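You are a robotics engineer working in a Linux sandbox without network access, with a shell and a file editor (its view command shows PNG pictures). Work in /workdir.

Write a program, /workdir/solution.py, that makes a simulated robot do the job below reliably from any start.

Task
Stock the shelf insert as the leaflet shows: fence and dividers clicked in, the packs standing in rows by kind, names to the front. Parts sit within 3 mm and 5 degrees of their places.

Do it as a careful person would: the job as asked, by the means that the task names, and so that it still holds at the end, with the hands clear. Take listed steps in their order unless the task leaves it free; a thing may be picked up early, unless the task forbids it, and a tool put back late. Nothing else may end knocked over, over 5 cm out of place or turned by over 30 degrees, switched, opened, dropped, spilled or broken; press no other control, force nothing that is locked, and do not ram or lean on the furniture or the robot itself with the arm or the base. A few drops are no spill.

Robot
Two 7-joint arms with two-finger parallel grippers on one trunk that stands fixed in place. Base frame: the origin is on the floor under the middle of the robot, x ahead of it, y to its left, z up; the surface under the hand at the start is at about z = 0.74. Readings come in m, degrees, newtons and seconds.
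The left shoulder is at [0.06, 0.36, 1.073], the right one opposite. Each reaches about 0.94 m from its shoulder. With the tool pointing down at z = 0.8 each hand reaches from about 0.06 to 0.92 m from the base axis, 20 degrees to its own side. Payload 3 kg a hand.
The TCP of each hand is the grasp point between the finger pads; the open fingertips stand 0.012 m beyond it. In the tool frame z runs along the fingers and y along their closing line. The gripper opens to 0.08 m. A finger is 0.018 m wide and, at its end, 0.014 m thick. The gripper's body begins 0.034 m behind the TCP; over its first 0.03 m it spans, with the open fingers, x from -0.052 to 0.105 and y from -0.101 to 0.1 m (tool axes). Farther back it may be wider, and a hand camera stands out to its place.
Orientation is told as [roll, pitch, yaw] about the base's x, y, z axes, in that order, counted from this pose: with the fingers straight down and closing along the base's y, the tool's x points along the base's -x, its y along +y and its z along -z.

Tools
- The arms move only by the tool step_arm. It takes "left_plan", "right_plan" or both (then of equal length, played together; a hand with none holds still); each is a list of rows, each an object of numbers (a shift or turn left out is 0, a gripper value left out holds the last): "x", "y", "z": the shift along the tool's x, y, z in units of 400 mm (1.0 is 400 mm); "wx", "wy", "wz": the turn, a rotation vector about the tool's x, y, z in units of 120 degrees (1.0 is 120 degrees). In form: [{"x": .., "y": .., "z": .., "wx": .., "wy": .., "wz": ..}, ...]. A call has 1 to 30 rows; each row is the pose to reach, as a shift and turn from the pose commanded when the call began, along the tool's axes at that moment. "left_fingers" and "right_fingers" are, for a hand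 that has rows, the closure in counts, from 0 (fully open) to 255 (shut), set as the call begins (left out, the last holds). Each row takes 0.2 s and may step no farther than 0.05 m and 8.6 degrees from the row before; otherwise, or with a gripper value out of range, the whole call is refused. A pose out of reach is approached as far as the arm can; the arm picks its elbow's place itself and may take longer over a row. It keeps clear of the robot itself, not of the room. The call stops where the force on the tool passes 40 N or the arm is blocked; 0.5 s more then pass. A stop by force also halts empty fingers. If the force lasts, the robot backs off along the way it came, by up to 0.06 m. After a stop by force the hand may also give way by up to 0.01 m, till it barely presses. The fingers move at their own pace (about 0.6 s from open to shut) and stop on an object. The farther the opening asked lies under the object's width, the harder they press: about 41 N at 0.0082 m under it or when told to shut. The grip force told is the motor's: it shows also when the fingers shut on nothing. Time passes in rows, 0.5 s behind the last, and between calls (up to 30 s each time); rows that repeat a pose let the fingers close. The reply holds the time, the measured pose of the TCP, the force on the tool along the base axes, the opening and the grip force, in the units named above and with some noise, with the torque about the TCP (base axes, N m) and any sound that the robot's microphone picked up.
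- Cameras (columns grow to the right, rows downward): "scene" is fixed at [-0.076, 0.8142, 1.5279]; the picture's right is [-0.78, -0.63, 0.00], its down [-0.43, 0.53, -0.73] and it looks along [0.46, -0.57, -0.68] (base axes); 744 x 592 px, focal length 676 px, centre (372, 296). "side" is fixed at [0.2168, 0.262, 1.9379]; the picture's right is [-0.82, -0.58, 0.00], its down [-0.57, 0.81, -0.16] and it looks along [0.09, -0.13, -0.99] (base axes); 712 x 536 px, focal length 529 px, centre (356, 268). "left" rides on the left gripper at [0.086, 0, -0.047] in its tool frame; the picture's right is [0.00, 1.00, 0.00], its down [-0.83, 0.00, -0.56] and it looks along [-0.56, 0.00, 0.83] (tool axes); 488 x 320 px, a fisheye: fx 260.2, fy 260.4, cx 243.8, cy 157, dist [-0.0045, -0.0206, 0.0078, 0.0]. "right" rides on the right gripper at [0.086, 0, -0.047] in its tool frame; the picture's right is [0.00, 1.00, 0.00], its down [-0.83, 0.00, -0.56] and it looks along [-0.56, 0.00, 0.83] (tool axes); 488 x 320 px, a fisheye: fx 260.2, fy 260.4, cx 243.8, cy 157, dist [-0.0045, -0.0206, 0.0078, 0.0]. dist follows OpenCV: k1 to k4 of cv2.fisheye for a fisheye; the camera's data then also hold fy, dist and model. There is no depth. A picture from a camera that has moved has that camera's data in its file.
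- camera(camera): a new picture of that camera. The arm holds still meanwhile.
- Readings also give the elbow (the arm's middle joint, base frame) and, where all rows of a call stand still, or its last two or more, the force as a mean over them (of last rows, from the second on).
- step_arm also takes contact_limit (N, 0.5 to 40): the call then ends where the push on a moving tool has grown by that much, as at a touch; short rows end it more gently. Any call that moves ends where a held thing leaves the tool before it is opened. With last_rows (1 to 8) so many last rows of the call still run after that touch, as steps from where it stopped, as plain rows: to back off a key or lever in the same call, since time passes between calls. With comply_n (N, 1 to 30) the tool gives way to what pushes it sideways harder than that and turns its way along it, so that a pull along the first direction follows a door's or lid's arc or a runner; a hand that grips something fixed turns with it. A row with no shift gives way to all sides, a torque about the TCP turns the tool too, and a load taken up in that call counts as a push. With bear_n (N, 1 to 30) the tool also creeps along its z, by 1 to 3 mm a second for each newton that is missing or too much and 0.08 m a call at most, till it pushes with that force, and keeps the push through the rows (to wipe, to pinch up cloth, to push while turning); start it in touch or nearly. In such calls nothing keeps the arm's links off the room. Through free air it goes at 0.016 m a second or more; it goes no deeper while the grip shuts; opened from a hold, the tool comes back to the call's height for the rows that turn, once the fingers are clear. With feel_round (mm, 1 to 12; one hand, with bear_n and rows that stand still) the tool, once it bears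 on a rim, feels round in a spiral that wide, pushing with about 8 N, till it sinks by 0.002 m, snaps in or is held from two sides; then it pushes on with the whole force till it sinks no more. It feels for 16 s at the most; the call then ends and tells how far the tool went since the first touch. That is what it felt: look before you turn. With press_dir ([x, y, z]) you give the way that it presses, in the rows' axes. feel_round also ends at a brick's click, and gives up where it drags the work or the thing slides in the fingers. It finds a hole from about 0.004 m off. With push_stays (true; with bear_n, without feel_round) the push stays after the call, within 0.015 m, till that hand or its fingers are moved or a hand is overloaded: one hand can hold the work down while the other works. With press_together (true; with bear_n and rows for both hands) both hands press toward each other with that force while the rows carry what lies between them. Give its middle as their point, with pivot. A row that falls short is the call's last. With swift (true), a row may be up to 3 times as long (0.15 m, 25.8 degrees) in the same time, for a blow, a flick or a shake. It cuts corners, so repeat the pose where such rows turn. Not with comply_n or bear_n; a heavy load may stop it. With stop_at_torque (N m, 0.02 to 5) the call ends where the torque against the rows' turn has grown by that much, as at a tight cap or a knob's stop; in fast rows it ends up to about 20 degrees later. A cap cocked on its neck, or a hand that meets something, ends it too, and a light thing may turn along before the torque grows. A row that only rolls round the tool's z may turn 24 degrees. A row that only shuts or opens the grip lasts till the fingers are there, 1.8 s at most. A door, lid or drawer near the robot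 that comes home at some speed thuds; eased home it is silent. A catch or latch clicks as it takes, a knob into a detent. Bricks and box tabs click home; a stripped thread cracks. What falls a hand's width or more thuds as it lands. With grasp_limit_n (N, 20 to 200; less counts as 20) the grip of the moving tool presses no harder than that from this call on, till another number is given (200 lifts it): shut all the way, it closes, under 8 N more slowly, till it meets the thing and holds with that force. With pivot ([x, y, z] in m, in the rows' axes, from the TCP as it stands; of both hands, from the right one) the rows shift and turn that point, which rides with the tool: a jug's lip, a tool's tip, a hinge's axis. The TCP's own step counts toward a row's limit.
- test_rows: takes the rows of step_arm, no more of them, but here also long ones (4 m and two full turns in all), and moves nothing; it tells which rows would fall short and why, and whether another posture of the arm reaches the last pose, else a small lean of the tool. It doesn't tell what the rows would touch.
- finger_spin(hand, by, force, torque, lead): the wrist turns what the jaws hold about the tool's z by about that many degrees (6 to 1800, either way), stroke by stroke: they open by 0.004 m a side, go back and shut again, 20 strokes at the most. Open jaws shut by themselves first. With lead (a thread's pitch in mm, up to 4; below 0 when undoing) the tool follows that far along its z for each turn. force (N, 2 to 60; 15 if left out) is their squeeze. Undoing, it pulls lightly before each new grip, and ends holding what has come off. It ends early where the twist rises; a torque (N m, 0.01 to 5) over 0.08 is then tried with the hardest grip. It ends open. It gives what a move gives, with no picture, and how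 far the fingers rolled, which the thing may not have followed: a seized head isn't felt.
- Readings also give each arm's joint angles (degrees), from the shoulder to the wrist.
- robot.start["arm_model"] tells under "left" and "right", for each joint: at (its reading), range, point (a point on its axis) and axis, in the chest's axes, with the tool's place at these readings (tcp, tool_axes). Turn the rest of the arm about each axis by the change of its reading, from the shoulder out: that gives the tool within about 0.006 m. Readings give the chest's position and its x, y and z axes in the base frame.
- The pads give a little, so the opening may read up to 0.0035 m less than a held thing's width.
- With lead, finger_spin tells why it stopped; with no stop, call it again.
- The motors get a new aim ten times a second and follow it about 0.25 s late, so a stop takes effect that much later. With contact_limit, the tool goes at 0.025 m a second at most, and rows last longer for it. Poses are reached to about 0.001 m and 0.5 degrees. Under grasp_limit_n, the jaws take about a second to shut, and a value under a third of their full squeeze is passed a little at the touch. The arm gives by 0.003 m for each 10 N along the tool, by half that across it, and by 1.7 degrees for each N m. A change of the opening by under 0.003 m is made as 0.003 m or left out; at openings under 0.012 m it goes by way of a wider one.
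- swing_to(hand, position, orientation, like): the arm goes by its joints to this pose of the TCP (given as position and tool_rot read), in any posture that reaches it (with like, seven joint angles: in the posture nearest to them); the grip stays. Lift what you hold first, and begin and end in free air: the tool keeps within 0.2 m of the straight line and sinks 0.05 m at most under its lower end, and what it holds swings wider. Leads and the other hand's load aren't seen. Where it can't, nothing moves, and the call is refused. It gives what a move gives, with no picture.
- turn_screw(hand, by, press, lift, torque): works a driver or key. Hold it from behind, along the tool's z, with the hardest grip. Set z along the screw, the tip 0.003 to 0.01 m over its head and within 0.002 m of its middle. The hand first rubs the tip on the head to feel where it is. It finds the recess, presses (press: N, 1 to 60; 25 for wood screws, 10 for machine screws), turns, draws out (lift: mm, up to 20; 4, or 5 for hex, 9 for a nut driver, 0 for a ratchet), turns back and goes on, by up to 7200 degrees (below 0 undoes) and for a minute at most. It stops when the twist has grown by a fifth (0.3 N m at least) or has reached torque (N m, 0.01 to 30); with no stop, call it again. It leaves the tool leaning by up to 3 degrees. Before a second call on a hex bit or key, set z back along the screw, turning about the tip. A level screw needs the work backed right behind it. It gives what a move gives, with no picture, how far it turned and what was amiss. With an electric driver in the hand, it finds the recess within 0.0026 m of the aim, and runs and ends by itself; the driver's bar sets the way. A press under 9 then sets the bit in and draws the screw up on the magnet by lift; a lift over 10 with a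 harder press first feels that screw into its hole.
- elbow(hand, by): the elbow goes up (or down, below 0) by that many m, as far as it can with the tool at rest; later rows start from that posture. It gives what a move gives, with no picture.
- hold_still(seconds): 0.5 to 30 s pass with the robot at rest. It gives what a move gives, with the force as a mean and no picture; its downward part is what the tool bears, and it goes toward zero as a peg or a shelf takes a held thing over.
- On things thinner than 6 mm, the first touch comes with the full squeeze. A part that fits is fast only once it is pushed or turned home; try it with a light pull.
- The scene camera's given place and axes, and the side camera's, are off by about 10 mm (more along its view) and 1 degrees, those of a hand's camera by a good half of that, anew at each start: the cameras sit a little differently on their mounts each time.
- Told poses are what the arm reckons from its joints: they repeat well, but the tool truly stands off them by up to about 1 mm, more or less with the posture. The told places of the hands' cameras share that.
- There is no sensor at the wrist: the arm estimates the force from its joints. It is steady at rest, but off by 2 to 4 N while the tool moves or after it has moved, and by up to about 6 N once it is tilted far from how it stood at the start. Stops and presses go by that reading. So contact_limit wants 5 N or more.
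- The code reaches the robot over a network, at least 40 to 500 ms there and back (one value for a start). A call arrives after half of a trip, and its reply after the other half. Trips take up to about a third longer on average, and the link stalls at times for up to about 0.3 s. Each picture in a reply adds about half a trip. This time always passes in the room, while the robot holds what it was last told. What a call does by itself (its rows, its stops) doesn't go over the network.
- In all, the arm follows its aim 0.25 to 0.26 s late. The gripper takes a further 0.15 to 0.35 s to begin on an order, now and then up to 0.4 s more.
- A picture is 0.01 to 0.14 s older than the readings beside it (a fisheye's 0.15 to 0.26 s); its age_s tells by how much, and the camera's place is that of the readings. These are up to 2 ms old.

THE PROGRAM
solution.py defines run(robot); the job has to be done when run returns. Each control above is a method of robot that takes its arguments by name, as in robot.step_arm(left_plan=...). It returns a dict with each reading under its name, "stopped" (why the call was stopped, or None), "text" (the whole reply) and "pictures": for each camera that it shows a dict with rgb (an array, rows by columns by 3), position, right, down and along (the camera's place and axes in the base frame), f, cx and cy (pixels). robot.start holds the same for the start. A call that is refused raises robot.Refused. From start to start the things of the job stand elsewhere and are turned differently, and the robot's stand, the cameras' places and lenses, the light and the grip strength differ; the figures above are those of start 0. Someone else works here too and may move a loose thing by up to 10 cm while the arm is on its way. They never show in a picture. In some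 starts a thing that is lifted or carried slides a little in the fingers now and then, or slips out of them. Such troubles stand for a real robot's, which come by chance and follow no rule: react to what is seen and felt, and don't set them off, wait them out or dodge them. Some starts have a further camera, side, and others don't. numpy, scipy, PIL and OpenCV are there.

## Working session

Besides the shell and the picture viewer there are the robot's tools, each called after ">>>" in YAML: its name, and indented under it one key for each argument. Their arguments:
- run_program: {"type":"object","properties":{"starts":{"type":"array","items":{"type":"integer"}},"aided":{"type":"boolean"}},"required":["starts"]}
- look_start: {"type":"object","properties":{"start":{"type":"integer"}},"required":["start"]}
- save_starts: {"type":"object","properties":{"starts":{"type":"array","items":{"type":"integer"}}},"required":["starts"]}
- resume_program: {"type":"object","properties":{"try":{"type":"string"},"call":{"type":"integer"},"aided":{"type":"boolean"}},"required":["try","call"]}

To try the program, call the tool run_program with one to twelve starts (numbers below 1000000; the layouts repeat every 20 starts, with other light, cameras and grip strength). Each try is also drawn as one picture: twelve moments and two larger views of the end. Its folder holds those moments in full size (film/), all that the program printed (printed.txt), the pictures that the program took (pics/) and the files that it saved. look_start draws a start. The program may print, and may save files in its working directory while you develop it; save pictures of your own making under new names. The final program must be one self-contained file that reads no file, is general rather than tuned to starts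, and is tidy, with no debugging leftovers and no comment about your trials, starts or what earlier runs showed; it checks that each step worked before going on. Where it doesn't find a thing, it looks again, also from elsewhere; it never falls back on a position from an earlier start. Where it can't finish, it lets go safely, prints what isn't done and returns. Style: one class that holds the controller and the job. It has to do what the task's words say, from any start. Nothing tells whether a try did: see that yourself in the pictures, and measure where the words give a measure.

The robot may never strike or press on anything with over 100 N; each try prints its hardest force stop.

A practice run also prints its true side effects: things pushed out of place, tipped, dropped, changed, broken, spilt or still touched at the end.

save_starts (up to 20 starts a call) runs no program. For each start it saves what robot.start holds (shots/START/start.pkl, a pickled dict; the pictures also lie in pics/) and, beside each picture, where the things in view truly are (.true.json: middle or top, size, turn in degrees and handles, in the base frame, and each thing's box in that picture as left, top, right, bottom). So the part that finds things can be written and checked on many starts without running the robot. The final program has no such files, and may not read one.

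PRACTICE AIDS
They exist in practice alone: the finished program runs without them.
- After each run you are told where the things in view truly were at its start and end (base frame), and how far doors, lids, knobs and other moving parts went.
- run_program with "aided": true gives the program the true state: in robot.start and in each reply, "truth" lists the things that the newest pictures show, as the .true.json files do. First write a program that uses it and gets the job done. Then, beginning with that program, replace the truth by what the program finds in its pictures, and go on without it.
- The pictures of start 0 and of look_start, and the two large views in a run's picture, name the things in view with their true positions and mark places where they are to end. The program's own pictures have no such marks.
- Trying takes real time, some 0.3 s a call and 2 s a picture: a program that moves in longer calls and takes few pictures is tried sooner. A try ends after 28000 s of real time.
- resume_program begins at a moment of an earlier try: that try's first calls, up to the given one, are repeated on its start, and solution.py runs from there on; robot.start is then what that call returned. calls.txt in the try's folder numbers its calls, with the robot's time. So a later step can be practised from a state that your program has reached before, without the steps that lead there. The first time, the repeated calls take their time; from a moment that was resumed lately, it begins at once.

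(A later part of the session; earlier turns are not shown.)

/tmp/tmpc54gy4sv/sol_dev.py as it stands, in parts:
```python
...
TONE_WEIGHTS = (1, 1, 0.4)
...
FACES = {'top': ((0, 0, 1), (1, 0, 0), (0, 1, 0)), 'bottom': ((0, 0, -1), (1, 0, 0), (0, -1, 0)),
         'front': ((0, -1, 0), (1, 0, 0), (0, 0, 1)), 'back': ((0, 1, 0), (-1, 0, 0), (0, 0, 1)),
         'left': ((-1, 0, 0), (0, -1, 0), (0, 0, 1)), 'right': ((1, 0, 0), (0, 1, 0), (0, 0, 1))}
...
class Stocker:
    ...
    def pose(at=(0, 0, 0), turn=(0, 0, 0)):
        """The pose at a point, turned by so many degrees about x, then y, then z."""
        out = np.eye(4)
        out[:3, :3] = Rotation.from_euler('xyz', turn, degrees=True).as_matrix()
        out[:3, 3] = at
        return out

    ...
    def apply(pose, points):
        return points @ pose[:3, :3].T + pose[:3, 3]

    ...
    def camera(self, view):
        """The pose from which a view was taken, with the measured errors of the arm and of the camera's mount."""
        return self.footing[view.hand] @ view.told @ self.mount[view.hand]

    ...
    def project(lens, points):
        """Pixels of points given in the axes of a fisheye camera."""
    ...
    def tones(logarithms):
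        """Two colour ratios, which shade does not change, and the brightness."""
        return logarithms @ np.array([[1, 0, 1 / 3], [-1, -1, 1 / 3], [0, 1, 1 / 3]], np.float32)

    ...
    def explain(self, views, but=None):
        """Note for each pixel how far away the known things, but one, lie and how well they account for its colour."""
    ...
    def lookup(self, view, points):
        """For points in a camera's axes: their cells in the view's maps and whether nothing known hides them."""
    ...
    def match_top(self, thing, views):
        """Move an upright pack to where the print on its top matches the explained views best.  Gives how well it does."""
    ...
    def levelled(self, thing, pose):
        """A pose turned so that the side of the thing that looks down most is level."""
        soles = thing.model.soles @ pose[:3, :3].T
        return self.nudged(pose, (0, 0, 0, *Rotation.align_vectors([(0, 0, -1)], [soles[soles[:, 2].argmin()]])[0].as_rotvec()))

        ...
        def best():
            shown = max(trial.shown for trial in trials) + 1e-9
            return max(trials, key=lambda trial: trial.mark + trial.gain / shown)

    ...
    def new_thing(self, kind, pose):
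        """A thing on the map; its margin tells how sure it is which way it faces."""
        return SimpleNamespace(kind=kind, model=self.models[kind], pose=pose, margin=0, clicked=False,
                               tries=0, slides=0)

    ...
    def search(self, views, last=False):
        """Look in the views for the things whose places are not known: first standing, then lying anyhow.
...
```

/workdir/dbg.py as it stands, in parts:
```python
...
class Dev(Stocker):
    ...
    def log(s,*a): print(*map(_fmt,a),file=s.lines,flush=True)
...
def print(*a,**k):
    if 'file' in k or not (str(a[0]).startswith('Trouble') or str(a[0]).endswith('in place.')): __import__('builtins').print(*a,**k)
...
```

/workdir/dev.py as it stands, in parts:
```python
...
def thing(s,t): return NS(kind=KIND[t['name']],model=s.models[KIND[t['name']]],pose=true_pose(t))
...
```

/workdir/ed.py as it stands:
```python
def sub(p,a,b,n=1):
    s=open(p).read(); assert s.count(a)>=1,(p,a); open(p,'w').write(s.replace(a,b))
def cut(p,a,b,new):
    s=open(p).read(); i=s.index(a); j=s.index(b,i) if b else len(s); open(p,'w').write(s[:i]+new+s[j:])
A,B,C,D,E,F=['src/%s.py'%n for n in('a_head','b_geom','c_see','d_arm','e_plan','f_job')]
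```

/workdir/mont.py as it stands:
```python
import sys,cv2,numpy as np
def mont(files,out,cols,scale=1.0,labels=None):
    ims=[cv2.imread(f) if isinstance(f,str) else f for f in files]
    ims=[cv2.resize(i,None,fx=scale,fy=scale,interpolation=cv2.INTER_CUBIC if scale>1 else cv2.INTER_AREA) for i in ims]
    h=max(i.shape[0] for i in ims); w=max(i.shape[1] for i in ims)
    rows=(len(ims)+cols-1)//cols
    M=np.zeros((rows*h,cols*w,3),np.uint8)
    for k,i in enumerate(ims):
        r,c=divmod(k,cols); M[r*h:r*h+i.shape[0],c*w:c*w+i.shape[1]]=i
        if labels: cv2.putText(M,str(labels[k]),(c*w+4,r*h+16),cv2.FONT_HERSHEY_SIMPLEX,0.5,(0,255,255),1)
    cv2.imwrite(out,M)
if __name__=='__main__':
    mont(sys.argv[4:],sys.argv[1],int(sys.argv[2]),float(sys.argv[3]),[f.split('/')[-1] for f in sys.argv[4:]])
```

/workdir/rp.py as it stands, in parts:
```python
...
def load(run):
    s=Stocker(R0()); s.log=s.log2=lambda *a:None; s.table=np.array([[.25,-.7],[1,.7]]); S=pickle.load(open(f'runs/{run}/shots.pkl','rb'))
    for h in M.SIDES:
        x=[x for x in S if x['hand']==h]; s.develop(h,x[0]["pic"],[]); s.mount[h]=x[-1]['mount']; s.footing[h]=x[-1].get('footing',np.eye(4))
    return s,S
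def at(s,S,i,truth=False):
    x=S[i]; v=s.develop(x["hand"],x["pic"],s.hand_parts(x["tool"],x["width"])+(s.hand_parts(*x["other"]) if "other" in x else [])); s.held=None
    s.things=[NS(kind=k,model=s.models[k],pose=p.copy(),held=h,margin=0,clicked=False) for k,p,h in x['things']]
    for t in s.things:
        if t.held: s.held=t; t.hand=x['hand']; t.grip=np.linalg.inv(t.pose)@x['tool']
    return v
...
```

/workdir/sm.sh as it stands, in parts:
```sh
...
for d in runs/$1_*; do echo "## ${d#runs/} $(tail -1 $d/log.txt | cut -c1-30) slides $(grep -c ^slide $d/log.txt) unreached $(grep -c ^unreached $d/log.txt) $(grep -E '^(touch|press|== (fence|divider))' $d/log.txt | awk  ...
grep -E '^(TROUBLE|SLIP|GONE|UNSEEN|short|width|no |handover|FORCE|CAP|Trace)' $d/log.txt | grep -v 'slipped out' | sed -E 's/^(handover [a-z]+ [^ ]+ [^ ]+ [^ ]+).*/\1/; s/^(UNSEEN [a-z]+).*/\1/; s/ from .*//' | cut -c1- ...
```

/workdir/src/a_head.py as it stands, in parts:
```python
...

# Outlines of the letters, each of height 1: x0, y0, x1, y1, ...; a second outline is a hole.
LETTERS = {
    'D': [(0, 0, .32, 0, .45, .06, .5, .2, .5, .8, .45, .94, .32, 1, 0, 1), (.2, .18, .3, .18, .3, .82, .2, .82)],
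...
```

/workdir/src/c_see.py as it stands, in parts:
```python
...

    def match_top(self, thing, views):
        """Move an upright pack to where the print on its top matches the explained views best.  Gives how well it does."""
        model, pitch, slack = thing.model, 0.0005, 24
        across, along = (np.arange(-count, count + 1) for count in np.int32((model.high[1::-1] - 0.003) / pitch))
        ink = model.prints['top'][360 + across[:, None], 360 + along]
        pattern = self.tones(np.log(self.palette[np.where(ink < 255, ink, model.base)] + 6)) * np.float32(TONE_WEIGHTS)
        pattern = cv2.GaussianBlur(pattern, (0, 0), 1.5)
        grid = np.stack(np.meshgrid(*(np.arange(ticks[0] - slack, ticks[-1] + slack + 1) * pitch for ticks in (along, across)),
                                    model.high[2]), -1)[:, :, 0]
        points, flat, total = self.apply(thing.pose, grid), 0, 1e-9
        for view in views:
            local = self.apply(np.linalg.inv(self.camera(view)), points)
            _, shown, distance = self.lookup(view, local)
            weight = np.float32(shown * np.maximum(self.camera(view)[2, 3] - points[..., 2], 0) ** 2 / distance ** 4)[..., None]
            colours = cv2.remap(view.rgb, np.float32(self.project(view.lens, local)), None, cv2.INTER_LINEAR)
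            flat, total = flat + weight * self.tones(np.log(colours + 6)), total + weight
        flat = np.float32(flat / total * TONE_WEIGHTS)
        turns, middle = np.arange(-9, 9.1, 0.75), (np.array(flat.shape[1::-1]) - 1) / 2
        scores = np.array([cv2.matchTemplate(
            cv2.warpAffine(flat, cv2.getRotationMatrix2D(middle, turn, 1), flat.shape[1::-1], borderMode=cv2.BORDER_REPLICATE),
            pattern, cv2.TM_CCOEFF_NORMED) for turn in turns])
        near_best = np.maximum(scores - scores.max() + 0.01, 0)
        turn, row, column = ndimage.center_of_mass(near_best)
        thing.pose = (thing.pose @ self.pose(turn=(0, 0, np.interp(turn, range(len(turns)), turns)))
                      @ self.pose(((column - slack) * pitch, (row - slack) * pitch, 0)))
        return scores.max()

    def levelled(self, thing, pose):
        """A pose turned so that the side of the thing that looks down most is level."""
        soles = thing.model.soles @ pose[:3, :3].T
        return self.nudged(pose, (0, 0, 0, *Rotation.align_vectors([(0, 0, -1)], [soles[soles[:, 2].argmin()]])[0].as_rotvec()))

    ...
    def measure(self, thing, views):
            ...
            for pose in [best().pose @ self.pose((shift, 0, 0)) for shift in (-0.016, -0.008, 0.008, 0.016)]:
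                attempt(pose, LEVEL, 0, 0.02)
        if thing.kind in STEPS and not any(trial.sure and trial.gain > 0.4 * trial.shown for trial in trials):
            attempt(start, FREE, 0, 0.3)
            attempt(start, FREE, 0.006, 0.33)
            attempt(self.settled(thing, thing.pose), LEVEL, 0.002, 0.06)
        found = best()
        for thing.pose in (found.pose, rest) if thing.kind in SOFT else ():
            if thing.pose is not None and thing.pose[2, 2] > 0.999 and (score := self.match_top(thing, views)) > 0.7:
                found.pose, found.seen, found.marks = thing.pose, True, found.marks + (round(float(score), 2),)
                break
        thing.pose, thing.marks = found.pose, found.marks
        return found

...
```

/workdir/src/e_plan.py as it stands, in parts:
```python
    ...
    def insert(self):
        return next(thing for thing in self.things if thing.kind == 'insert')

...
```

```bash
cd /workdir; for n in 204 205 206 208 210 211 214; do echo "######## $n"; awk '/^####/{f=1} f' runs/023_start$n/log.txt | grep -E '^(####|==|PUT|slide|SLID|TROUBLE|GONE|UNSEEN|width|handover|SLIP|FORCE|no handover|examine.*tilt)' | sed -E 's/^(PUT [a-z]+|SLID|examine [a-z]+) \([^)]*\)/\1/; s/^(handover [a-z]+ [^ ]+ [^ ]+ [^ ]+).*/\1/; s/ pic [0-9]+//' | awk '/^####/{k=0} {k++} k<=9' | grep -v '^TROUBLE dropped' | cut -c1-100; done
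```

```text
######## 204
#### drop 7 night [-0.059 0.023 0.158] -101 792.6
== night [0.602 -0.047 0.782] 860.9
examine night 0.1331 err[0.3 1.9 -0.5 -2]tilt90
examine night 0.2185 err[0.5 1.3 -0.5 -2.7]tilt90
no handover 0
slide [-7.5 -13 0 0 -0 -0] 0.0021 (1.8 0.4 0.7)
SLID err[-0.7 0.3 -0.5 -1.1]tilt90
== night [0.593 -0.062 0.782] 945.1
######## 205
#### drop 6 night [0.015 -0.048 0.146] -86 683.5
== night [0.472 0.054 0.798] 756.6
examine night 0.1376 err[-0.2 0.5 -0.7 0.8]tilt43
examine night 0.2141 err[0.1 0.3 0.8 0.9]tilt43
width 0.0009
TROUBLE the fingers did not take the night 813.3
== night [0.473 0.056 0.795] 820.8
examine night 0.05243 err[12.4 15.1 2.2 -24.7]tilt90
######## 206
#### drop 6 night [-0 -0.053 0.145] -90 937.3
== night [0.431 0.101 0.794] 1024
== night [0.401 0.499 0.78] 1047
PUT night [0.0092 0.5942] err[0.5 0.5 0.5 0.6] TRUE[8.7 0 -0.5 -90 0]
== night [0.509 0.099 0.794] 1081
slide [-9.3 0.1 0 0 0 0] 0.0002 (-4 -0.1 0.1)
SLID err[-0.7 -1.4 0.5 -0.2] [0.0006 0.1983] TRUE[0.7 0 -0.5 -90 0]
== night [0.45 -0.372 0.78] 1114
#### drop 9 liner [0.173 -0.003 0.151] -66 1188
== liner [0.619 0.379 0.774] 1266
PUT liner [0.0013 0.0096] err[0.5 -0.7 0 -0] TRUE[0.5 0 0 -90 0]
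== liner [0.589 -0.44 0.774] 1325
PUT liner [0.0005 0.3256] err[0.9 -0 0 0.3] TRUE[-0.6 -0.2 0 -120 0]
== liner [0.464 0.635 0.774] 1376
PUT liner [0.0004 0.0874] err[1.2 -0.1 0 0.1] TRUE[-1.3 -0.2 0 -30 0]
== liner [0.576 -0.296 0.774] 1422
######## 208
#### drop 10 liner [0.158 0.088 0.153] -79 1197
== liner [0.505 -0.126 0.788] 1276
examine liner 0.06785 err[7.4 1.2 -9 7.8]tilt11
examine liner 0.1073 err[0.7 -0.4 -0.7 -0.7]tilt11
PUT liner [0.0066 2.216] err[-1.8 -0.6 0 1.1] TRUE[8.3 1 0 -89 0]
== night [0.514 0.002 0.794] 1336
== liner [0.429 -0.113 0.788] 1349
slide [-9.1 -0.7 -0 0 0 -1.8] -0.0001 (0.5 -0.1 2.2)
#### drop 11 liner [-0.082 0.123 0.147] -53 1419
== night [0.514 0.002 0.794] 1512
== liner [0.532 0.542 0.774] 1547
PUT liner [0.003 0.2508] err[-1.9 -0.8 -1.4 0.1] TRUE[-0.9 1 0 -90 0]
== liner [0.471 -0.113 0.787] 1584
slide [2 -0.5 0 -0 0 -0.2] -0.0001 (0.1 -1 3.5)
SLID err[-2.2 0.8 0 -0.1] [0.0005 0.0596] TRUE[1.1 -1 0 -90 0]
== liner [0.601 0.119 0.762] 1623
######## 210
#### drop 4 day [-0.043 0.099 0.157] -102 591.8
== day [0.53 -0.311 0.78] 768.7
PUT day [0.0032 0.6555] err[-1.7 1.2 0.5 -1.7] TRUE[-1.4 -1 -0.5 -89 0]
== day [0.486 0.164 0.794] 819.7
slide [2.4 0.3 -0 0 0 0.1] 0.0001 (-0.3 -0.5 0.7)
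SLID err[-1.7 0.2 0.5 -0.2] [0.0016 1.786] TRUE[-0.4 -1 -0.5 -88 0]
== day [0.753 -0.154 0.864] 854
handover right 9.51 0 0.079
######## 211
#### drop 2 day [-0.157 0.008 0.158] -108 522.3
== day [0.475 0.145 0.804] 602
examine day 0.05741 err[2.8 -1.5 -3.9 -3.5]tilt17
examine day 0.157 err[-0.5 0.9 0.2 -2]tilt17
PUT day [0.0039 0.6958] err[0.2 -0 0.5 -0.6] TRUE[-4.2 1 -0.5 -90 0]
== day [0.454 0.116 0.794] 657.6
slide [3.6 -1.1 0 0 0 0.5] 0.0001 (-1.1 0.9 1)
SLID err[-1.4 1.4 0.5 -0.5] [0.0011 1.437] TRUE[0.8 -1 -0.5 -88 0]
#### drop 3 day [-0.127 0.036 0.157] -86 708.3
== day [0.415 0.114 0.794] 793.8
slide [1.8 -0.1 0 0 0 1.3] 0.0001 (-2 0 2.4)
SLID err[-0.8 0.9 0.5 -1.3] [0.0016 0.5605] TRUE[0.9 0 -0.5 -88 0]
== day [0.511 0.113 0.794] 834.7
PUT day [0.0104 3.125] err[-0.3 -0.6 0.5 -0.1] TRUE[-4.9 10.1 -0.5 27 0]
== day [0.536 -0.283 0.78] 878.5
PUT day [0.0032 1.063] err[-0.4 -0 0.5 -1.8] TRUE[-2.3 2 -0.5 -87 0]
#### drop 6 night [0.05 -0.051 0.146] -74 1133
== night [0.5 -0.005 0.782] 1208
examine night 0.1166 err[1.1 0.2 -0.5 0.1]tilt90
examine night 0.2635 err[1.3 0.1 -0.5 -0.4]tilt90
no handover 0
slide [-6.9 -4 0 -0 0 0] 0.0022 (-0.4 -0.5 2.1)
SLID err[0.1 0.9 -0.5 -0.9]tilt90
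== night [0.492 -0.009 0.782] 1285
######## 214
#### drop 2 day [-0.172 0.008 0.157] -124 589.4
== day [0.365 0.116 0.794] 686.1
slide [2.2 -0.8 0 0 0 1.5] 0.0004 (-0.1 -0.8 0.2)
SLID err[-1.2 0.8 0.5 -0.1] [0.0016 1.806] TRUE[-0.1 -1 -0.5 -88 0]
== day [0.612 0.421 0.78] 742.7
SLIP day [0.468 0.155 0.897] from [0.613 0.421 0.78]
TROUBLE the day slipped out of the fingers 766.8
== day [0.479 -0.281 0.78] 859.6
```

```bash
cd /workdir; cat rp.py; cat tp.py; for n in 203 210 214 202; do grep -nE '^(####|call|anchor|SLIP)' runs/023_start$n/log.txt | grep -A3 -B1 -E '####|SLIP' | cut -c1-90 | head -14; grep -E 'TROUBLE (dropped|the day slipped)' runs/023_start$n/log.txt; done
```

```text
from dev import *
from mont import mont
class R0:
    start={}
def load(run):
    s=Stocker(R0()); s.log=s.log2=lambda *a:None; s.table=np.array([[.25,-.7],[1,.7]]); S=pickle.load(open(f'runs/{run}/shots.pkl','rb'))
    for h in M.SIDES:
        x=[x for x in S if x['hand']==h]; s.develop(h,x[0]["pic"],[]); s.mount[h]=x[-1]['mount']; s.footing[h]=x[-1].get('footing',np.eye(4))
    return s,S
def at(s,S,i,truth=False):
    x=S[i]; v=s.develop(x["hand"],x["pic"],s.hand_parts(x["tool"],x["width"])+(s.hand_parts(*x["other"]) if "other" in x else [])); s.held=None
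    s.things=[NS(kind=k,model=s.models[k],pose=p.copy(),held=h,margin=0,clicked=False) for k,p,h in x['things']]
    for t in s.things:
        if t.held: s.held=t; t.hand=x['hand']; t.grip=np.linalg.inv(t.pose)@x['tool']
    return v
def wire(s,v,things,sc=2,reach=3):
    im=cv2.resize(v.rgb.clip(0,255).astype('u1')[...,::-1],None,fx=sc,fy=sc,interpolation=cv2.INTER_CUBIC)
    for t in things:
        P,a,ac,n=s.match_edges(t,v,reach)
        for q,r in zip(s.pixels(v,s.apply(t.pose,P)),a):
            cv2.circle(im,tuple(np.int32((q+.5)*sc)),1,(0,255,0),-1); cv2.line(im,tuple(np.int32((q+.5)*sc)),tuple(np.int32((r+.5)*sc)),(0,0,255),1)
    return im
if __name__=='__main__':
    s,S=load(sys.argv[1]); ims=[]; idx=[int(a) for a in sys.argv[2:]]
    for i in idx: v=at(s,S,i); ims.append(wire(s,v,s.things,1.5))
    mont(ims,'v/m.png',2,labels=idx)
from dev import *
LAY=pickle.load(open('lay.pkl','rb'))
class R:
    Refused=ValueError
    start={h+k:v for h,sg in M.SIDES.items() for k,v in(('_position',[.38,.5*sg,1.2]),('_tool_rot',[0,0,0]),('_joint angles',[0,0,0,0,0,0,-20]),('_width',.08))}
    def test_rows(s,**k): return dict(text='every row is in reach')
def world(n,L):
    s=Stocker(R()); s.use=lambda h:None; s.log=lambda *a:L.append(a); s.table=np.array([[.25,-.7],[1,.7]])
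    s.things=[s.new_thing(KIND[t['name']],true_pose(t)) for t in LAY[n]]
    for t in s.things:
        if t.kind=='leaflet': t.pose=t.pose@s.pose((0,.02,0))
    if not any(t.kind=='insert' for t in s.things): return None
    s.table[:,1]+=s.insert.pose[1,3]
    return s
if __name__=='__main__':
  for n in map(int,sys.argv[1:]):
    L=[]; s=world(n,L); t0=time.time()
    if not s: print(n,'no insert'); continue
    out=[]; leans=[]
    for k in range(30):
        t=s.next_thing()
        if not t: break
        t.tries+=1; p=s.plan_final(t) or s.plan_aside(t,np.eye(4))
        if not p:
            out.append(f'{t.kind} {t.pose[:2,3].round(2)} NOPLAN')
            if t.pose[2,2]<.99:
                h=s.plan_handover(t); out.append(str(L[-1]))
            if t.tries>1 or t.pose[2,2]<.99: t.pose=s.insert.pose@s.open_places(t.kind)[0]; t.clicked=t.kind in M.BLADES
            continue
        a=L[-1]
        if p.final and t.kind in M.LANES: leans.append(f'{np.degrees(np.arcsin(a[8][0][0])):.0f}/{a[5]*1000:.0f}')
        if not p.final or a[2]>1.2: out.append(f'{t.kind} {t.pose[:2,3].round(2)} {p.hand} final={p.final} c={a[2]} {a[7]}>{a[8][0]}')
        t.pose=s.insert.pose@p.goal; t.clicked=p.final and t.kind in M.BLADES
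    print(n,round(time.time()-t0,1),len(s.things),' '.join(leans) if n<2 else '',*out,sep='\n   ' if out else ' ')
106:call 429
112:#### drop 4 day [0.148 0.102 0.157] -149 760.4
114:call 447
115:anchor 14 1 0.95 [-0.03 0.07 0.03] err[1.1 -0.6 0 -0]
124:call 502
TROUBLE dropped 760.4 pic 114
86:call 380
92:#### drop 4 day [-0.043 0.099 0.157] -102 591.8
94:call 400
95:anchor 14 1 0.86 [-0.14 -0.03 -0.01] err[-0.9 0.2 0 -0]
125:call 492
TROUBLE dropped 591.8 pic 101
56:call 317
62:#### drop 2 day [-0.172 0.008 0.157] -124 589.4
64:call 336
65:anchor 14 1 0.91 [-0.11 0.07 0.03] err[-0.4 1.3 0 0.1]
72:call 393
78:call 408
85:SLIP day [0.468 0.155 0.897] from [0.613 0.421 0.78]
87:call 422
88:anchor 14 1 0.9 [0.08 -0.12 -0.01] err[-0.3 1.2 0 0.1]
97:call 479
104:SLIP day [0.565 -0.272 0.833] from [0.479 -0.281 0.78]
106:call 502
108:call 511
117:call 532
TROUBLE dropped 589.4 pic 89
TROUBLE the day slipped out of the fingers 766.8 pic 111
TROUBLE the day slipped out of the fingers 923.1 pic 130
TROUBLE the day slipped out of the fingers 1587 pic 215
48:call 299
54:SLIP day [0.325 0.225 0.881] from [0.324 0.225 0.78]
56:call 320
63:call 329
72:call 345
--
85:call 368
91:#### drop 3 day [-0.068 0.041 0.156] -80 632.1
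93:call 386
94:anchor 14 1 0.88 [0.03 0.15 -0.01] err[-0.2 -0.7 0 -0.1]
114:call 459
--
198:call 688
205:SLIP day [0.549 -0.34 0.898] from [0.541 -0.368 0.78]
TROUBLE the day slipped out of the fingers 497.5 pic 86
TROUBLE dropped 632.1 pic 99
TROUBLE the day slipped out of the fingers 1356 pic 200
TROUBLE the day slipped out of the fingers 2157 pic 299
```

```bash
cd /workdir; cat dev.py; cat > r1.py <<'E'
from rp import *
ims=[]
for run,i0 in (('023_start203',114),('023_start210',101),('023_start214',111),('023_start202',99)):
    s,S=load(run); V=[at(s,S,i) for i in range(i0,i0+17)]; s.explain(V)
    g=np.stack(np.meshgrid(np.arange(-.19,.19,.001),np.arange(.14,-.14,-.001),.048),-1)[:,:,0]; P=s.apply(s.insert.pose,g); flat=0; tot=1e-9
    for v in V:
        l=s.apply(np.linalg.inv(s.camera(v)),P); _,sh,d=s.lookup(v,l)
        w=np.float32(sh*np.maximum(s.camera(v)[2,3]-P[...,2],0)**4/d**6)[...,None]
        flat=flat+w*cv2.remap(v.rgb,np.float32(s.project(v.lens,l)),None,cv2.INTER_LINEAR); tot=tot+w
    f=(flat/tot).clip(0,255).astype('u1')
    k=[2,5]
    row=[cv2.resize(f,(434,320))]+[V[j].rgb.clip(0,255).astype('u1') for j in k]
    ims.append(np.hstack(row)[...,::-1])
cv2.imwrite('v/m.png',np.vstack(ims))
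E
OMP_NUM_THREADS=1 python r1.py
```

```text
import glob,pickle,numpy as np,cv2,time
from types import SimpleNamespace as NS
src=''.join(open(f).read() for f in sorted(glob.glob('/workdir/src/*.py')))
import os,tempfile; _d=tempfile.mkdtemp(); open(_d+'/sol_dev.py','w').write(src)
import sys; sys.path.insert(0,_d)
import sol_dev as M
from sol_dev import Stocker,Rotation
KIND={'small day pack':'day','small night pack':'night','slim liner carton':'liner','front fence':'fence','lane divider':'divider','shelf insert':'insert','shelf insert leaflet':'leaflet'}
def true_pose(t):
    k=KIND[t['name']]; c=list(t['centre']); P=Stocker.pose
    if k=='insert': c[2]=.74
    if k=='leaflet': return P(c,(0,0,t['yaw']))@P((0,-0.02,0))
    if k=='divider':
        return P(c,(0,0,t['yaw']))@P(turn=(0,t['tilt'],0))@P(turn=(0,0,90))
    if k in('day','night') and t['tilt']==0 and c[2]<.78: c[2]=.7795
    return P(c,(0,0,t['yaw']))
def blank():
    s=Stocker.__new__(Stocker); s.random=np.random.default_rng(0)
    s.models={k:s.build_model(v,M.PRINTS.get(k,()),k=='leaflet') for k,v in M.SHAPES.items()}
    s.palette=np.float32(list(M.COLOURS.values())); s.mount={h:np.eye(4) for h in M.SIDES}; s.balance={}
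    s.table=np.array([[.24,-.8],[1,.8]]); s.things=[]
    return s
def mkview(s,sh):
    T=np.eye(4); T[:3,:3]=sh['pose'][1]; T[:3,3]=sh['pose'][0]
    p=sh['pic']; told=np.eye(4); told[:3]=np.array([p['right'],p['down'],p['along'],p['position']]).T
    C=np.eye(4); a=np.radians(34.18); C[:3]=np.array([[0,1,0],[-np.cos(a),0,-np.sin(a)],[-np.sin(a),0,np.cos(a)],[.086,0,-.047]]).T
    v=s.develop(sh['hand'],p,told@np.linalg.inv(C),sh.get('width',0.08)); v.sh=sh; v.T=T; return v
def thing(s,t): return NS(kind=KIND[t['name']],model=s.models[KIND[t['name']]],pose=true_pose(t))
def draw(s,v,things,sc=2):
    im=cv2.resize(v.rgb.clip(0,255).astype('u1')[...,::-1],None,fx=sc,fy=sc,interpolation=cv2.INTER_CUBIC)
    for t in things:
        P,at,ac,n=s.match_edges(t,v,2)
        for q in s.pixels(v,s.apply(t.pose,P)): cv2.circle(im,tuple(np.int32((q+.5)*sc)),1,(0,255,0),-1)
    return im
RUNS=['009_start%d'%i for i in(11,6,7,0,1,28,30,36,38)]
```

View /workdir/v/m.png

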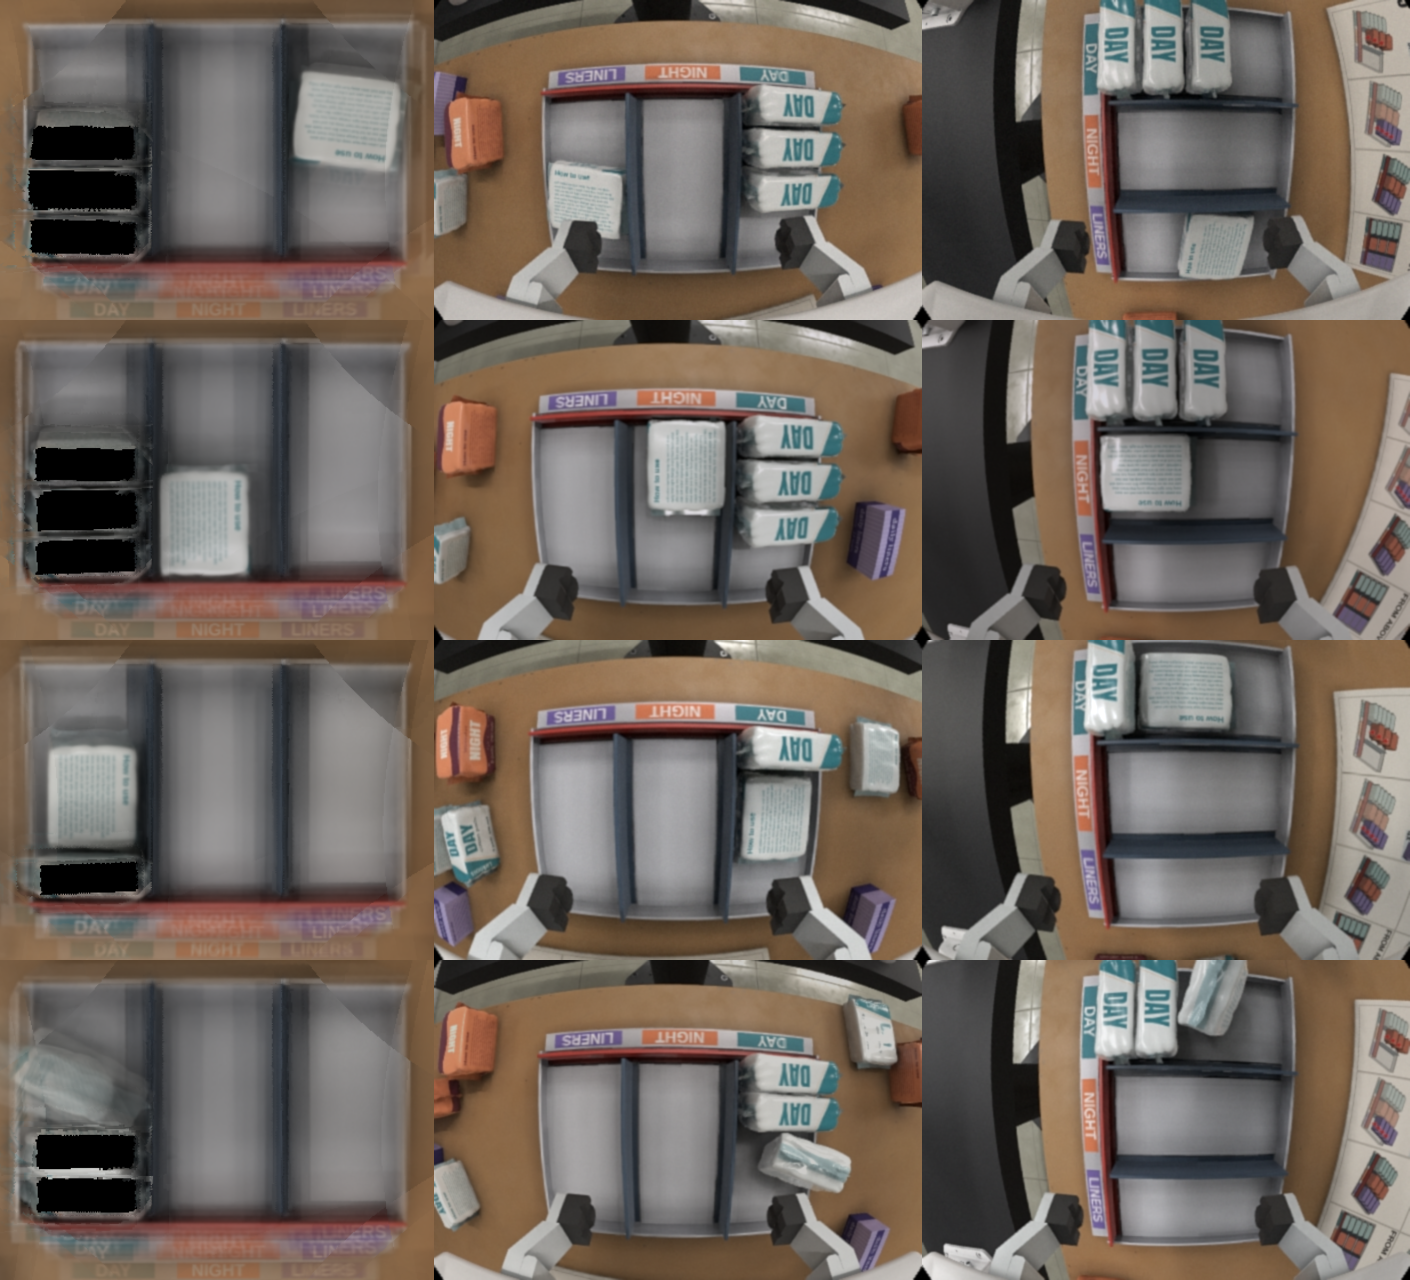

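```bash
cd /workdir; awk '/^#### drop 11/{f=1} f' runs/023_start208/log.txt | sed -n '20,60p' | cut -c1-170; echo; awk '/^#### drop 6/{f=1} f' runs/023_start205/log.txt | grep -v guess | sed -n '1,36p' | cut -c1-170; grep -B2 -A3 FORCE runs/023_start208/log.txt | cut -c1-150
```

```text
took 0.0425
down -0.0002
PUT liner (0.74 0.93 0.79 0.38 0.86 0.33) [0.003 0.2508] err[-1.9 -0.8 -1.4 0.1] TRUE[-0.9 1 0 -90 0]
call 845
== liner [0.471 -0.113 0.787] 1584 pic 197
examine liner (0.93 0.93 0.62 0.26 0.79 0) 0.03 err[-1.4 -0.4 0 -0.1]
examine liner (0.81 0.93 0.54 0.57 0.74 0) 0.03 err[-1.2 -0.6 0 0.1]
slide [2 -0.5 0 -0 0 -0.2] -0.0001 (0.1 -1 3.5)
SLID (0.91 0.92 0.74 0.28 0.79 0) err[-2.2 0.8 0 -0.1] [0.0005 0.0596] TRUE[1.1 -1 0 -90 0]
call 862
== liner [0.601 0.119 0.762] 1623 pic 200
examine liner (0.77 0.89 0.84 0.13 0.7 0) 0.0133 err[-0.6 -0.2 0.5 -0.7]tilt90
examine liner (0.78 0.86 0.85 0.38 0.76 0) 0.06768 err[-0.5 -0.4 0.5 -0.3]tilt90
no plan True 0
no plan False 1464
no plan True 0
no plan False 1464
no handover 0
no plan False 20112
TROUBLE there is no way to take the liner 1642 pic 202
call 872
== liner [0.601 0.119 0.762] 1642 pic 202
examine liner (0.8 0.92 0.81 0.11 -0.24 0) 0.02553 err[-2.7 -0.5 0.5 -0]tilt90
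examine liner (0.78 0.86 0.91 0.36 0.73 0) 0.08255 err[-1.2 -0.5 0.5 0.2]tilt90
no plan True 0
no plan False 1440
no plan True 0
no plan False 1440
no handover 0
no plan False 20160
TROUBLE there is no way to take the liner 1686 pic 204
call 880
== liner [0.601 0.118 0.762] 1686 pic 204
examine liner (0.82 0.93 0.82 0.11 -0.07 0) 0.02677 err[-2.9 -0.4 0.5 0]tilt90
examine liner (0.79 0.86 0.88 0.36 0.72 0) 0.08199 err[-1.3 -0.5 0.5 0.4]tilt90
no plan True 0
no plan False 1440
no plan True 0
no plan False 1440
no handover 0
no plan False 20160

#### drop 6 night [0.015 -0.048 0.146] -86 683.5
TROUBLE dropped 683.5 pic 109
call 446
anchor 14 1 0.83 [-0.01 -0.21 -0.11] err[1.8 -0.9 0 -0]
call 503
== night [0.472 0.054 0.798] 756.6 pic 126
examine night (0.6 0.88 0.66 0.31 0.82 0.3) 0.1376 err[-0.2 0.5 -0.7 0.8]tilt43
examine night (0.45 0.78 0.51 0.62 0.74 0.3) 0.2141 err[0.1 0.3 0.8 0.9]tilt43
no plan True 180
plan right 7.6 0 0.055 0.012 [0.039 0 0.039] [-0.71 -0 -0.7] [(0.707 -0 -0.707) (0.614 -0.345 0.819)]
hover (0.67 0.76 0.4 0.28 0.96 0.3) err[1.7 3.1 -4.4 -8.1]tilt43 [-0.2 3.7 -5.2 -2.2 -3.5 -9.1]
width 0.0009
TROUBLE the fingers did not take the night 813.3 pic 129
call 524
== night [0.473 0.056 0.795] 820.8 pic 129
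examine night (0.58 0.64 0.09 0.43 0.41 0.33) 0.05243 err[12.4 15.1 2.2 -24.7]tilt90
examine night (0.5 0.62 0.14 0.73 0.31 0.33) 0.007693 err[1.5 7.6 2.4 -19]tilt90
examine night (0.52 0.7 0.29 1.19 0.61 0.06) 0.2727 err[-0.4 0.5 -0.5 0.4]tilt90
no plan True 0
no plan False 3600
no plan True 0
no plan False 3600
no handover 0
no plan False 23352
slide [-12.5 -21.7 0 0 -0 0] 0.0022 (0.7 -0.6 -0.3)
SLID (0.44 0.71 0.24 0.61 0.65 0) err[1.2 0.9 -0.5 -0.5]tilt90
call 545
== night [0.454 0.04 0.782] 894.8 pic 133
examine night (0.61 0.68 0.47 0.47 0.7 0) 0.1811 err[-1.5 0.9 -0.5 -3.1]tilt90
examine night (0.54 0.71 0.36 0.92 0.67 0) 0.2916 err[-2 1.4 -0.5 -2.1]tilt90
no plan True 0
no plan False 3960
no plan True 0
no plan False 3960
no handover 0
no plan False 23760
examine night (0.46 0.77 0.43 0.64 0.84 0 0.91) 0.5095 err[-1.2 -0.5 0.5 -0.8]
slide [-8.3 0.5 0 0 0 0.7] -0.0002 (0.3 -0.1 0.1)
FORCE 1069 (advance stock slide move drive)
SLID (0.74 0.84 0.47 0.4 0.79 0 0.96) err[-2.2 0.1 0.5 -0.8] [0.0034 0.7393] TRUE[4.5 1 -0.5 -90 0]
call 584
== night [0.519 0.001 0.794] 1071 pic 139
```

```bash
cd /workdir; awk '/^#### drop 3/{f=1} f' runs/023_start202/log.txt | grep -v '^call' | sed -n '1,75p' | cut -c1-150
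```

```text
#### drop 3 day [-0.068 0.041 0.156] -80 632.1
TROUBLE dropped 632.1 pic 99
anchor 14 1 0.88 [0.03 0.15 -0.01] err[-0.2 -0.7 0 -0.1]
 guess day True False [0.453 0.141 0.794] (0.08 0.72 0.05 1.09 -0.03 0.06) 0.5
 guess day True False [0.43 0.149 0.794] (-0.06 0.66 0.14 1.3 -0.07 0.06) 0.34
 guess day True False [0.466 0.172 0.78] (0.01 0.56 0.03 1.19 0.09 0.03) 0.32
 guess day True False [0.497 0.14 0.781] (-0.05 0.71 0.05 1.29 -0.01 0.3) 0.27
 guess day True False [0.719 -0.052 0.78] (0.21 0.91 0 0.43 0.08 0) 0.25
 guess day False False [0.466 0.153 0.8] (-0.02 0.7 0.09 1.22 0.1 0) 0.5
 guess day False False [0.489 0.146 0.771] (0.02 0.81 0.08 1.2 -0 0.06) 0.46
 guess day False False [0.45 0.13 0.8] (0.11 0.84 0.13 1.16 0.07 0) 0.45
 guess day False False [0.505 0.144 0.771] (0.01 0.84 0.06 1.24 -0 0.03) 0.42
 guess day False False [0.441 0.143 0.8] (0.1 0.79 0.14 1.17 0.21 0.06) 0.36
 guess day True False [0.445 0.142 0.794] (-0.01 0.7 0.06 1.12 -0.03 0.06) 0.36
 guess day True False [0.716 -0.057 0.78] (0.16 0.86 0 0.55 0.13 0) 0.25
 guess day True False [0.707 0.064 0.78] (0.13 0.83 0.03 1.05 0.06 0) 0.24
 guess day True False [0.71 -0.147 0.78] (0.19 0.89 0 0.5 0.08 0) 0.24
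 guess day True False [0.969 0.71 0.78] (0.25 0.95 0.08 0.42 -0 0) 0.24
 guess day False False [0.464 0.142 0.805] (0.12 0.89 0.33 1.01 0 0.3) 0.38
 guess day False False [0.455 0.127 0.794] (0.09 0.87 0.16 1.05 -0.05 0.06) 0.36
 guess day False False [0.457 0.135 0.794] (0.15 0.9 0.18 0.85 0 0.06) 0.32
 guess day False True [0.461 0.131 0.807] (0.18 0.89 0.51 1.23 0.39 0.33) 0.29
== day [0.461 0.131 0.807] 771.4 pic 124
examine day (0.2 0.96 0.53 0.31 -0 0.33) 6.311e-30 err[-8.2 4.7 -2.6 179.6]tilt75
GONE day [0.454 0.135 0.805] (0.1 0.87 0.42 0.55 -0.01 0.3)
TROUBLE something is not where it was 812.9 pic 126
anchor 14 1 0.91 [0.12 -0.12 0.01] err[-0 -0.9 0 -0.1]
 guess day True False [0.479 0.141 0.786] (-0 0.7 0.08 1.43 0.03 0.33) 0.48
 guess day True False [0.45 0.156 0.781] (-0.04 0.67 0.12 1.13 0.06 0.3) 0.32
 guess day True False [0.501 0.155 0.78] (-0.08 0.67 0.03 1.22 0.05 0.06) 0.3
 guess day True False [0.463 0.152 0.779] (0.08 0.69 0.07 1.07 -0.02 0.33) 0.28
 guess day True False [0.719 -0.056 0.78] (0.2 0.9 0 0.51 0.11 0) 0.25
 guess day False False [0.483 0.141 0.792] (0.12 0.85 0.12 1.08 0 0.3) 0.48
 guess day False False [0.46 0.15 0.807] (0.07 0.75 0.2 1.01 -0.03 0.3) 0.46
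 guess day False False [0.482 0.127 0.771] (0.05 0.86 0.13 1.19 -0 0.06) 0.42
 guess day False False [0.453 0.137 0.811] (0.12 0.82 0.2 1 0.02 0.3) 0.36
 guess day False False [0.45 0.15 0.796] (0.15 0.82 0.18 1.16 0.13 0.3) 0.32
 guess day True False [0.451 0.147 0.794] (-0.05 0.67 0.07 1.11 -0.09 0.06) 0.35
 guess day True False [0.718 -0.053 0.78] (0.19 0.89 0 0.52 0.09 0) 0.25
 guess day True False [0.715 0.06 0.78] (0.15 0.85 0.04 0.83 0.01 0) 0.24
 guess day True False [0.933 0.721 0.78] (0.23 0.93 0.08 0.43 -0.01 0) 0.24
 guess day True False [0.225 0.666 0.78] (0.21 0.91 0.03 0.67 0.02 0) 0.24
 guess day False False [0.462 0.151 0.803] (0.13 0.83 0.34 0.95 0.06 0.33) 0.37
 guess day False False [0.462 0.132 0.804] (0.16 0.9 0.3 1.35 0.38 0.3) 0.34
 guess day False False [0.464 0.153 0.794] (0.05 0.77 0.26 0.88 0.05 0.03) 0.32
 guess day False False [0.452 0.126 0.812] (0.15 0.86 0.37 1.21 0.27 0.33) 0.28
 guess day False False [0.495 0.138 0.771] (0.01 0.86 0.07 1.33 -0.17 0.06) 0.27
 guess day True False [0.452 0.153 0.794] (-0.09 0.66 0.16 1.27 -0.08 0.06) 0.37
 guess day True False [0.93 -0.712 0.78] (0.22 0.92 0.14 0.5 0.01 0) 0.25
 guess day True False [0.927 0.714 0.78] (0.22 0.92 0.11 0.51 -0.02 0) 0.25
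 guess day True False [0.716 -0.058 0.78] (0.14 0.84 0.08 0.56 0.14 0.03) 0.24
 guess day True False [0.703 0.076 0.78] (0.1 0.8 0.05 1.07 0.16 0) 0.24
 guess day False False [0.456 0.135 0.8] (0.1 0.86 0.14 1.21 0.03 0) 0.38
 guess day False False [0.475 0.144 0.803] (0.1 0.83 0.19 1.01 -0.09 0.33) 0.36
 guess day False True [0.452 0.126 0.812] (0.15 0.9 0.45 1.26 0.71 0.3) 0.35
== day [0.452 0.126 0.812] 1010 pic 159
examine day (0.22 0.93 0.67 0.31 -0 0.3) 0.008078 err[-7.2 -5.2 5.2 -140.4]tilt75
examine day (0.17 0.87 0.54 0.54 0.09 0.3) 0.05364 err[-5.4 -4.9 7.2 -136.3]tilt75
no plan True 0
no plan False 0
no plan True 0
no plan False 0
handover left 7.59 0 0.034 0.026 [(-0.707 0 0.707) (0.03 0 -0.03)] [(-0.5 -0 -0.866) (-0.008 0 0.027)] [-0.19 -0.57 -0.8] [0.62 0.71 -0.34]
GONE day [0.457 0.125 0.815] (0.06 0.94 0 0.18 0 0.33)
TROUBLE something is not where it was 1079 pic 162
anchor 14 1 0.89 [-0.08 0.12 0] err[-0.1 -0.7 0 -0.1]
 guess day True False [0.451 0.148 0.794] (0.03 0.67 0.05 1.1 -0.09 0.06) 0.49
 guess day True False [0.436 0.153 0.794] (-0.09 0.61 0.11 1.3 -0.15 0.06) 0.32
 guess day True False [0.447 0.146 0.78] (0 0.69 0.05 0.92 0.02 0.06) 0.31
 guess day True False [0.469 0.156 0.779] (0.03 0.68 0.05 1.12 0 0.33) 0.28
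 guess day True False [0.719 -0.045 0.78] (0.18 0.88 0 0.52 -0.04 0) 0.25
 guess day False False [0.459 0.139 0.809] (0.14 0.88 0.29 1.02 0.1 0.33) 0.48
 guess day False False [0.481 0.138 0.792] (0.07 0.84 0.13 1.31 -0.17 0.33) 0.45
 guess day False False [0.453 0.141 0.8] (0.1 0.85 0.1 1.02 0 0.06) 0.43
 guess day False False [0.49 0.138 0.771] (0.04 0.89 0.15 1.27 0.01 0.06) 0.4
```

```bash
cd /workdir; grep -hE '^(plan|handover)' runs/02[0-3]_*/log.txt | awk '$6==0.012 {print $1,$5}' | sort | uniq -c; cat > e3.py <<'E'
from ed import *
cut(C,"    def match_top(","    def levelled(",'''    def match_face(self, thing, views, slack=0.012, turns=np.arange(-9, 9.1, 0.75)):
        """Shift and turn a level pack to where the face that looks up matches the explained views best.

        Gives how well it does.  A top is known by its print, a larger face also by the shade around it.
        """
        model, pitch = thing.model, 0.0005
        face = max(FACES, key=lambda face: thing.pose[2, :3] @ FACES[face][0])
        frame = np.eye(4)
        frame[:3, :3] = np.roll(FACES[face], -1, 0).T
        half = np.abs(model.high @ frame[:3, :3])
        along, across = (np.arange(-count, count + 1) for count in np.int32((half[:2] + RIMS.get(face, 0.005)) / pitch))
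        ink = model.prints.get(face, np.full((720, 720), 255))[360 + across[:, None], 360 + along]
        around = np.maximum(np.abs(across[:, None]) * pitch - half[1], np.abs(along) * pitch - half[0]) > -0.001
        colours = self.palette[np.where((ink < 255) & ~around, ink, model.base)] * np.float32(1 - 0.4 * around)[..., None]
        pattern = cv2.GaussianBlur(self.tones(np.log(colours + 6)) * np.float32(TONE_WEIGHTS), (0, 0), 1.5)

        more = round(slack / pitch)
        grid = np.stack(np.meshgrid(*(np.arange(ticks[0] - more, ticks[-1] + more + 1) * pitch for ticks in (along, across)),
                                    half[2]), -1)[:, :, 0]
        points, flat, total = self.apply(thing.pose @ frame, grid), 0, 0
        for view in views:
            local = self.apply(np.linalg.inv(self.camera(view)), points)
            _, shown, distance = self.lookup(view, local)
            weight = (shown * np.maximum(self.camera(view)[2, 3] - points[..., 2], 0) ** 2 / distance ** 4)[..., None]
            colours = cv2.remap(view.rgb, np.float32(self.project(view.lens, local)), None, cv2.INTER_LINEAR)
            flat, total = flat + weight * self.tones(np.log(colours + 6)), total + weight
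        mean = flat.sum((0, 1)) / (total.sum() + 1e-9)
        flat = np.float32((flat + mean * 1e-6) / (total + 1e-6) * TONE_WEIGHTS)

        size = flat.shape[1::-1]
        warps = [cv2.getRotationMatrix2D((np.array(size) - 1) / 2, float(turn), 1) for turn in turns]
        scores = np.array([cv2.matchTemplate(cv2.warpAffine(flat, warp, size, borderMode=cv2.BORDER_REPLICATE), pattern,
                                             cv2.TM_CCOEFF_NORMED) for warp in warps])
        near_best = np.maximum(scores - scores.max() + 0.01, 0)
        patches = ndimage.label(near_best, np.ones((3, 3, 3)))[0]
        turn, row, column = ndimage.center_of_mass(near_best, patches, patches.flat[scores.argmax()])
        thing.pose = (thing.pose @ frame @ self.pose(turn=(0, 0, np.interp(turn, range(len(turns)), turns)))
                      @ self.pose(((column - more) * pitch, (row - more) * pitch, 0)) @ np.linalg.inv(frame))
        return scores.max()

''')
sub(A,"\n# Outlines of the letters","RIMS = {'top': -0.003}\n\n# Outlines of the letters")
sub(C,"self.match_top(thing, views)","self.match_face(thing, views)")
E
PYTHONPATH=. python e3.py; cat > r2.py <<'E'
from rp import *
import re
cases=[('023_start203',114),('023_start210',101),('023_start214',111),('023_start202',99),('023_start214',89),('023_start207',None),('023_start211',None),('023_start215',None),('023_start201',None)]
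for run,i0 in cases:
    if i0 is None: i0=int(re.search(r'TROUBLE dropped \S+ pic (\d+)',open(f'runs/{run}/log.txt').read()).group(1))
    s,S=load(run); V=[at(s,S,i) for i in range(i0,i0+14)]; s.explain(V); t0=time.time()
    tr=[(t['centre'],t['yaw'],t['tilt']) for t in S[i0+2]['truth'] if 'day' in t['name'] and t['tilt']]
    for roll in 90,-90:
        t=s.new_thing('day',s.insert.pose@s.pose((0,.015,.014+.017),(roll,0,0)))
        sc=s.match_face(t,V,.135,np.arange(0,360,5)); p=t.pose.copy(); sc2=s.match_face(t,V)
        print(run,roll,round(sc,2),round(sc2,2),t.pose[:3,3].round(4),np.degrees(np.arctan2(t.pose[1,0],t.pose[0,0])).round(1),tr,round(time.time()-t0,1),s.insert.pose[:2,3].round(4))
E
OMP_NUM_THREADS=1 python r2.py
```

```text
     16 handover 0.079
      4 plan 0.034
      4 plan 0.045
      3 plan 0.055
      1 plan 0.079
023_start203 90 0.77 0.78 [ 0.4705 -0.0646  0.771 ] -97.0 [([0.47, -0.063, 0.771], -97.0, 90)] 4.2 [0.4361 0.0493]
023_start203 -90 0.48 0.47 [0.5014 0.1514 0.771 ] 104.5 [([0.47, -0.063, 0.771], -97.0, 90)] 8.5 [0.4361 0.0493]
023_start210 90 0.87 0.87 [0.3958 0.0613 0.771 ] -0.0 [([0.397, 0.062, 0.771], 1.0, 90)] 4.3 [0.4332 0.0502]
023_start210 -90 0.49 0.49 [0.492  0.0297 0.771 ] 96.9 [([0.397, 0.062, 0.771], 1.0, 90)] 8.9 [0.4332 0.0502]
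023_start214 90 0.81 0.81 [0.4394 0.1117 0.771 ] -0.7 [([0.363, 0.279, 0.757], 179.0, 90), ([0.438, 0.109, 0.771], -1.0, 90)] 4.8 [0.4346 0.0013]
023_start214 -90 0.47 0.47 [ 0.4095 -0.0181  0.771 ] 104.2 [([0.363, 0.279, 0.757], 179.0, 90), ([0.438, 0.109, 0.771], -1.0, 90)] 9.2 [0.4346 0.0013]
023_start202 90 0.61 0.61 [ 0.407  -0.0025  0.771 ] -0.7 [([0.286, 0.282, 0.757], 6.0, 90), ([0.462, 0.131, 0.808], -155.0, 75)] 4.4 [ 0.4338 -0.0009]
023_start202 -90 0.46 0.46 [ 0.4003 -0.0971  0.771 ] -87.4 [([0.286, 0.282, 0.757], 6.0, 90), ([0.462, 0.131, 0.808], -155.0, 75)] 9.0 [ 0.4338 -0.0009]
023_start214 90 0.63 0.63 [0.4812 0.1165 0.771 ] 0.4 [([0.363, 0.279, 0.757], 179.0, 90)] 4.4 [0.4347 0.0012]
023_start214 -90 0.48 0.48 [0.4736 0.1014 0.771 ] 102.9 [([0.363, 0.279, 0.757], 179.0, 90)] 9.0 [0.4347 0.0012]
023_start207 90 0.64 0.64 [0.4905 0.1661 0.771 ] -176.5 [] 4.5 [0.4346 0.0505]
023_start207 -90 0.47 0.47 [0.4873 0.1514 0.771 ] 105.5 [] 9.0 [0.4346 0.0505]
023_start211 90 0.59 0.59 [ 4.567e-01 -5.000e-04  7.710e-01] -0.7 [([0.476, 0.144, 0.804], -90.0, 17)] 4.5 [0.4836 0.0006]
023_start211 -90 0.47 0.48 [ 0.4506 -0.0964  0.771 ] -87.4 [([0.476, 0.144, 0.804], -90.0, 17)] 8.8 [0.4836 0.0006]
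023_start215 90 0.61 0.61 [ 0.4585 -0.0008  0.771 ] -0.7 [] 4.3 [0.4836 0.0009]
023_start215 -90 0.51 0.26 [0.4479 0.0999 0.771 ] 92.9 [] 8.7 [0.4836 0.0009]
023_start201 90 0.61 0.61 [ 0.5084 -0.0022  0.771 ] -0.5 [([0.558, 0.144, 0.804], -74.0, 16)] 4.3 [ 0.5358 -0.0008]
023_start201 -90 0.47 0.47 [ 0.5022 -0.0977  0.771 ] -87.5 [([0.558, 0.144, 0.804], -74.0, 16)] 8.8 [ 0.5358 -0.0008]
```

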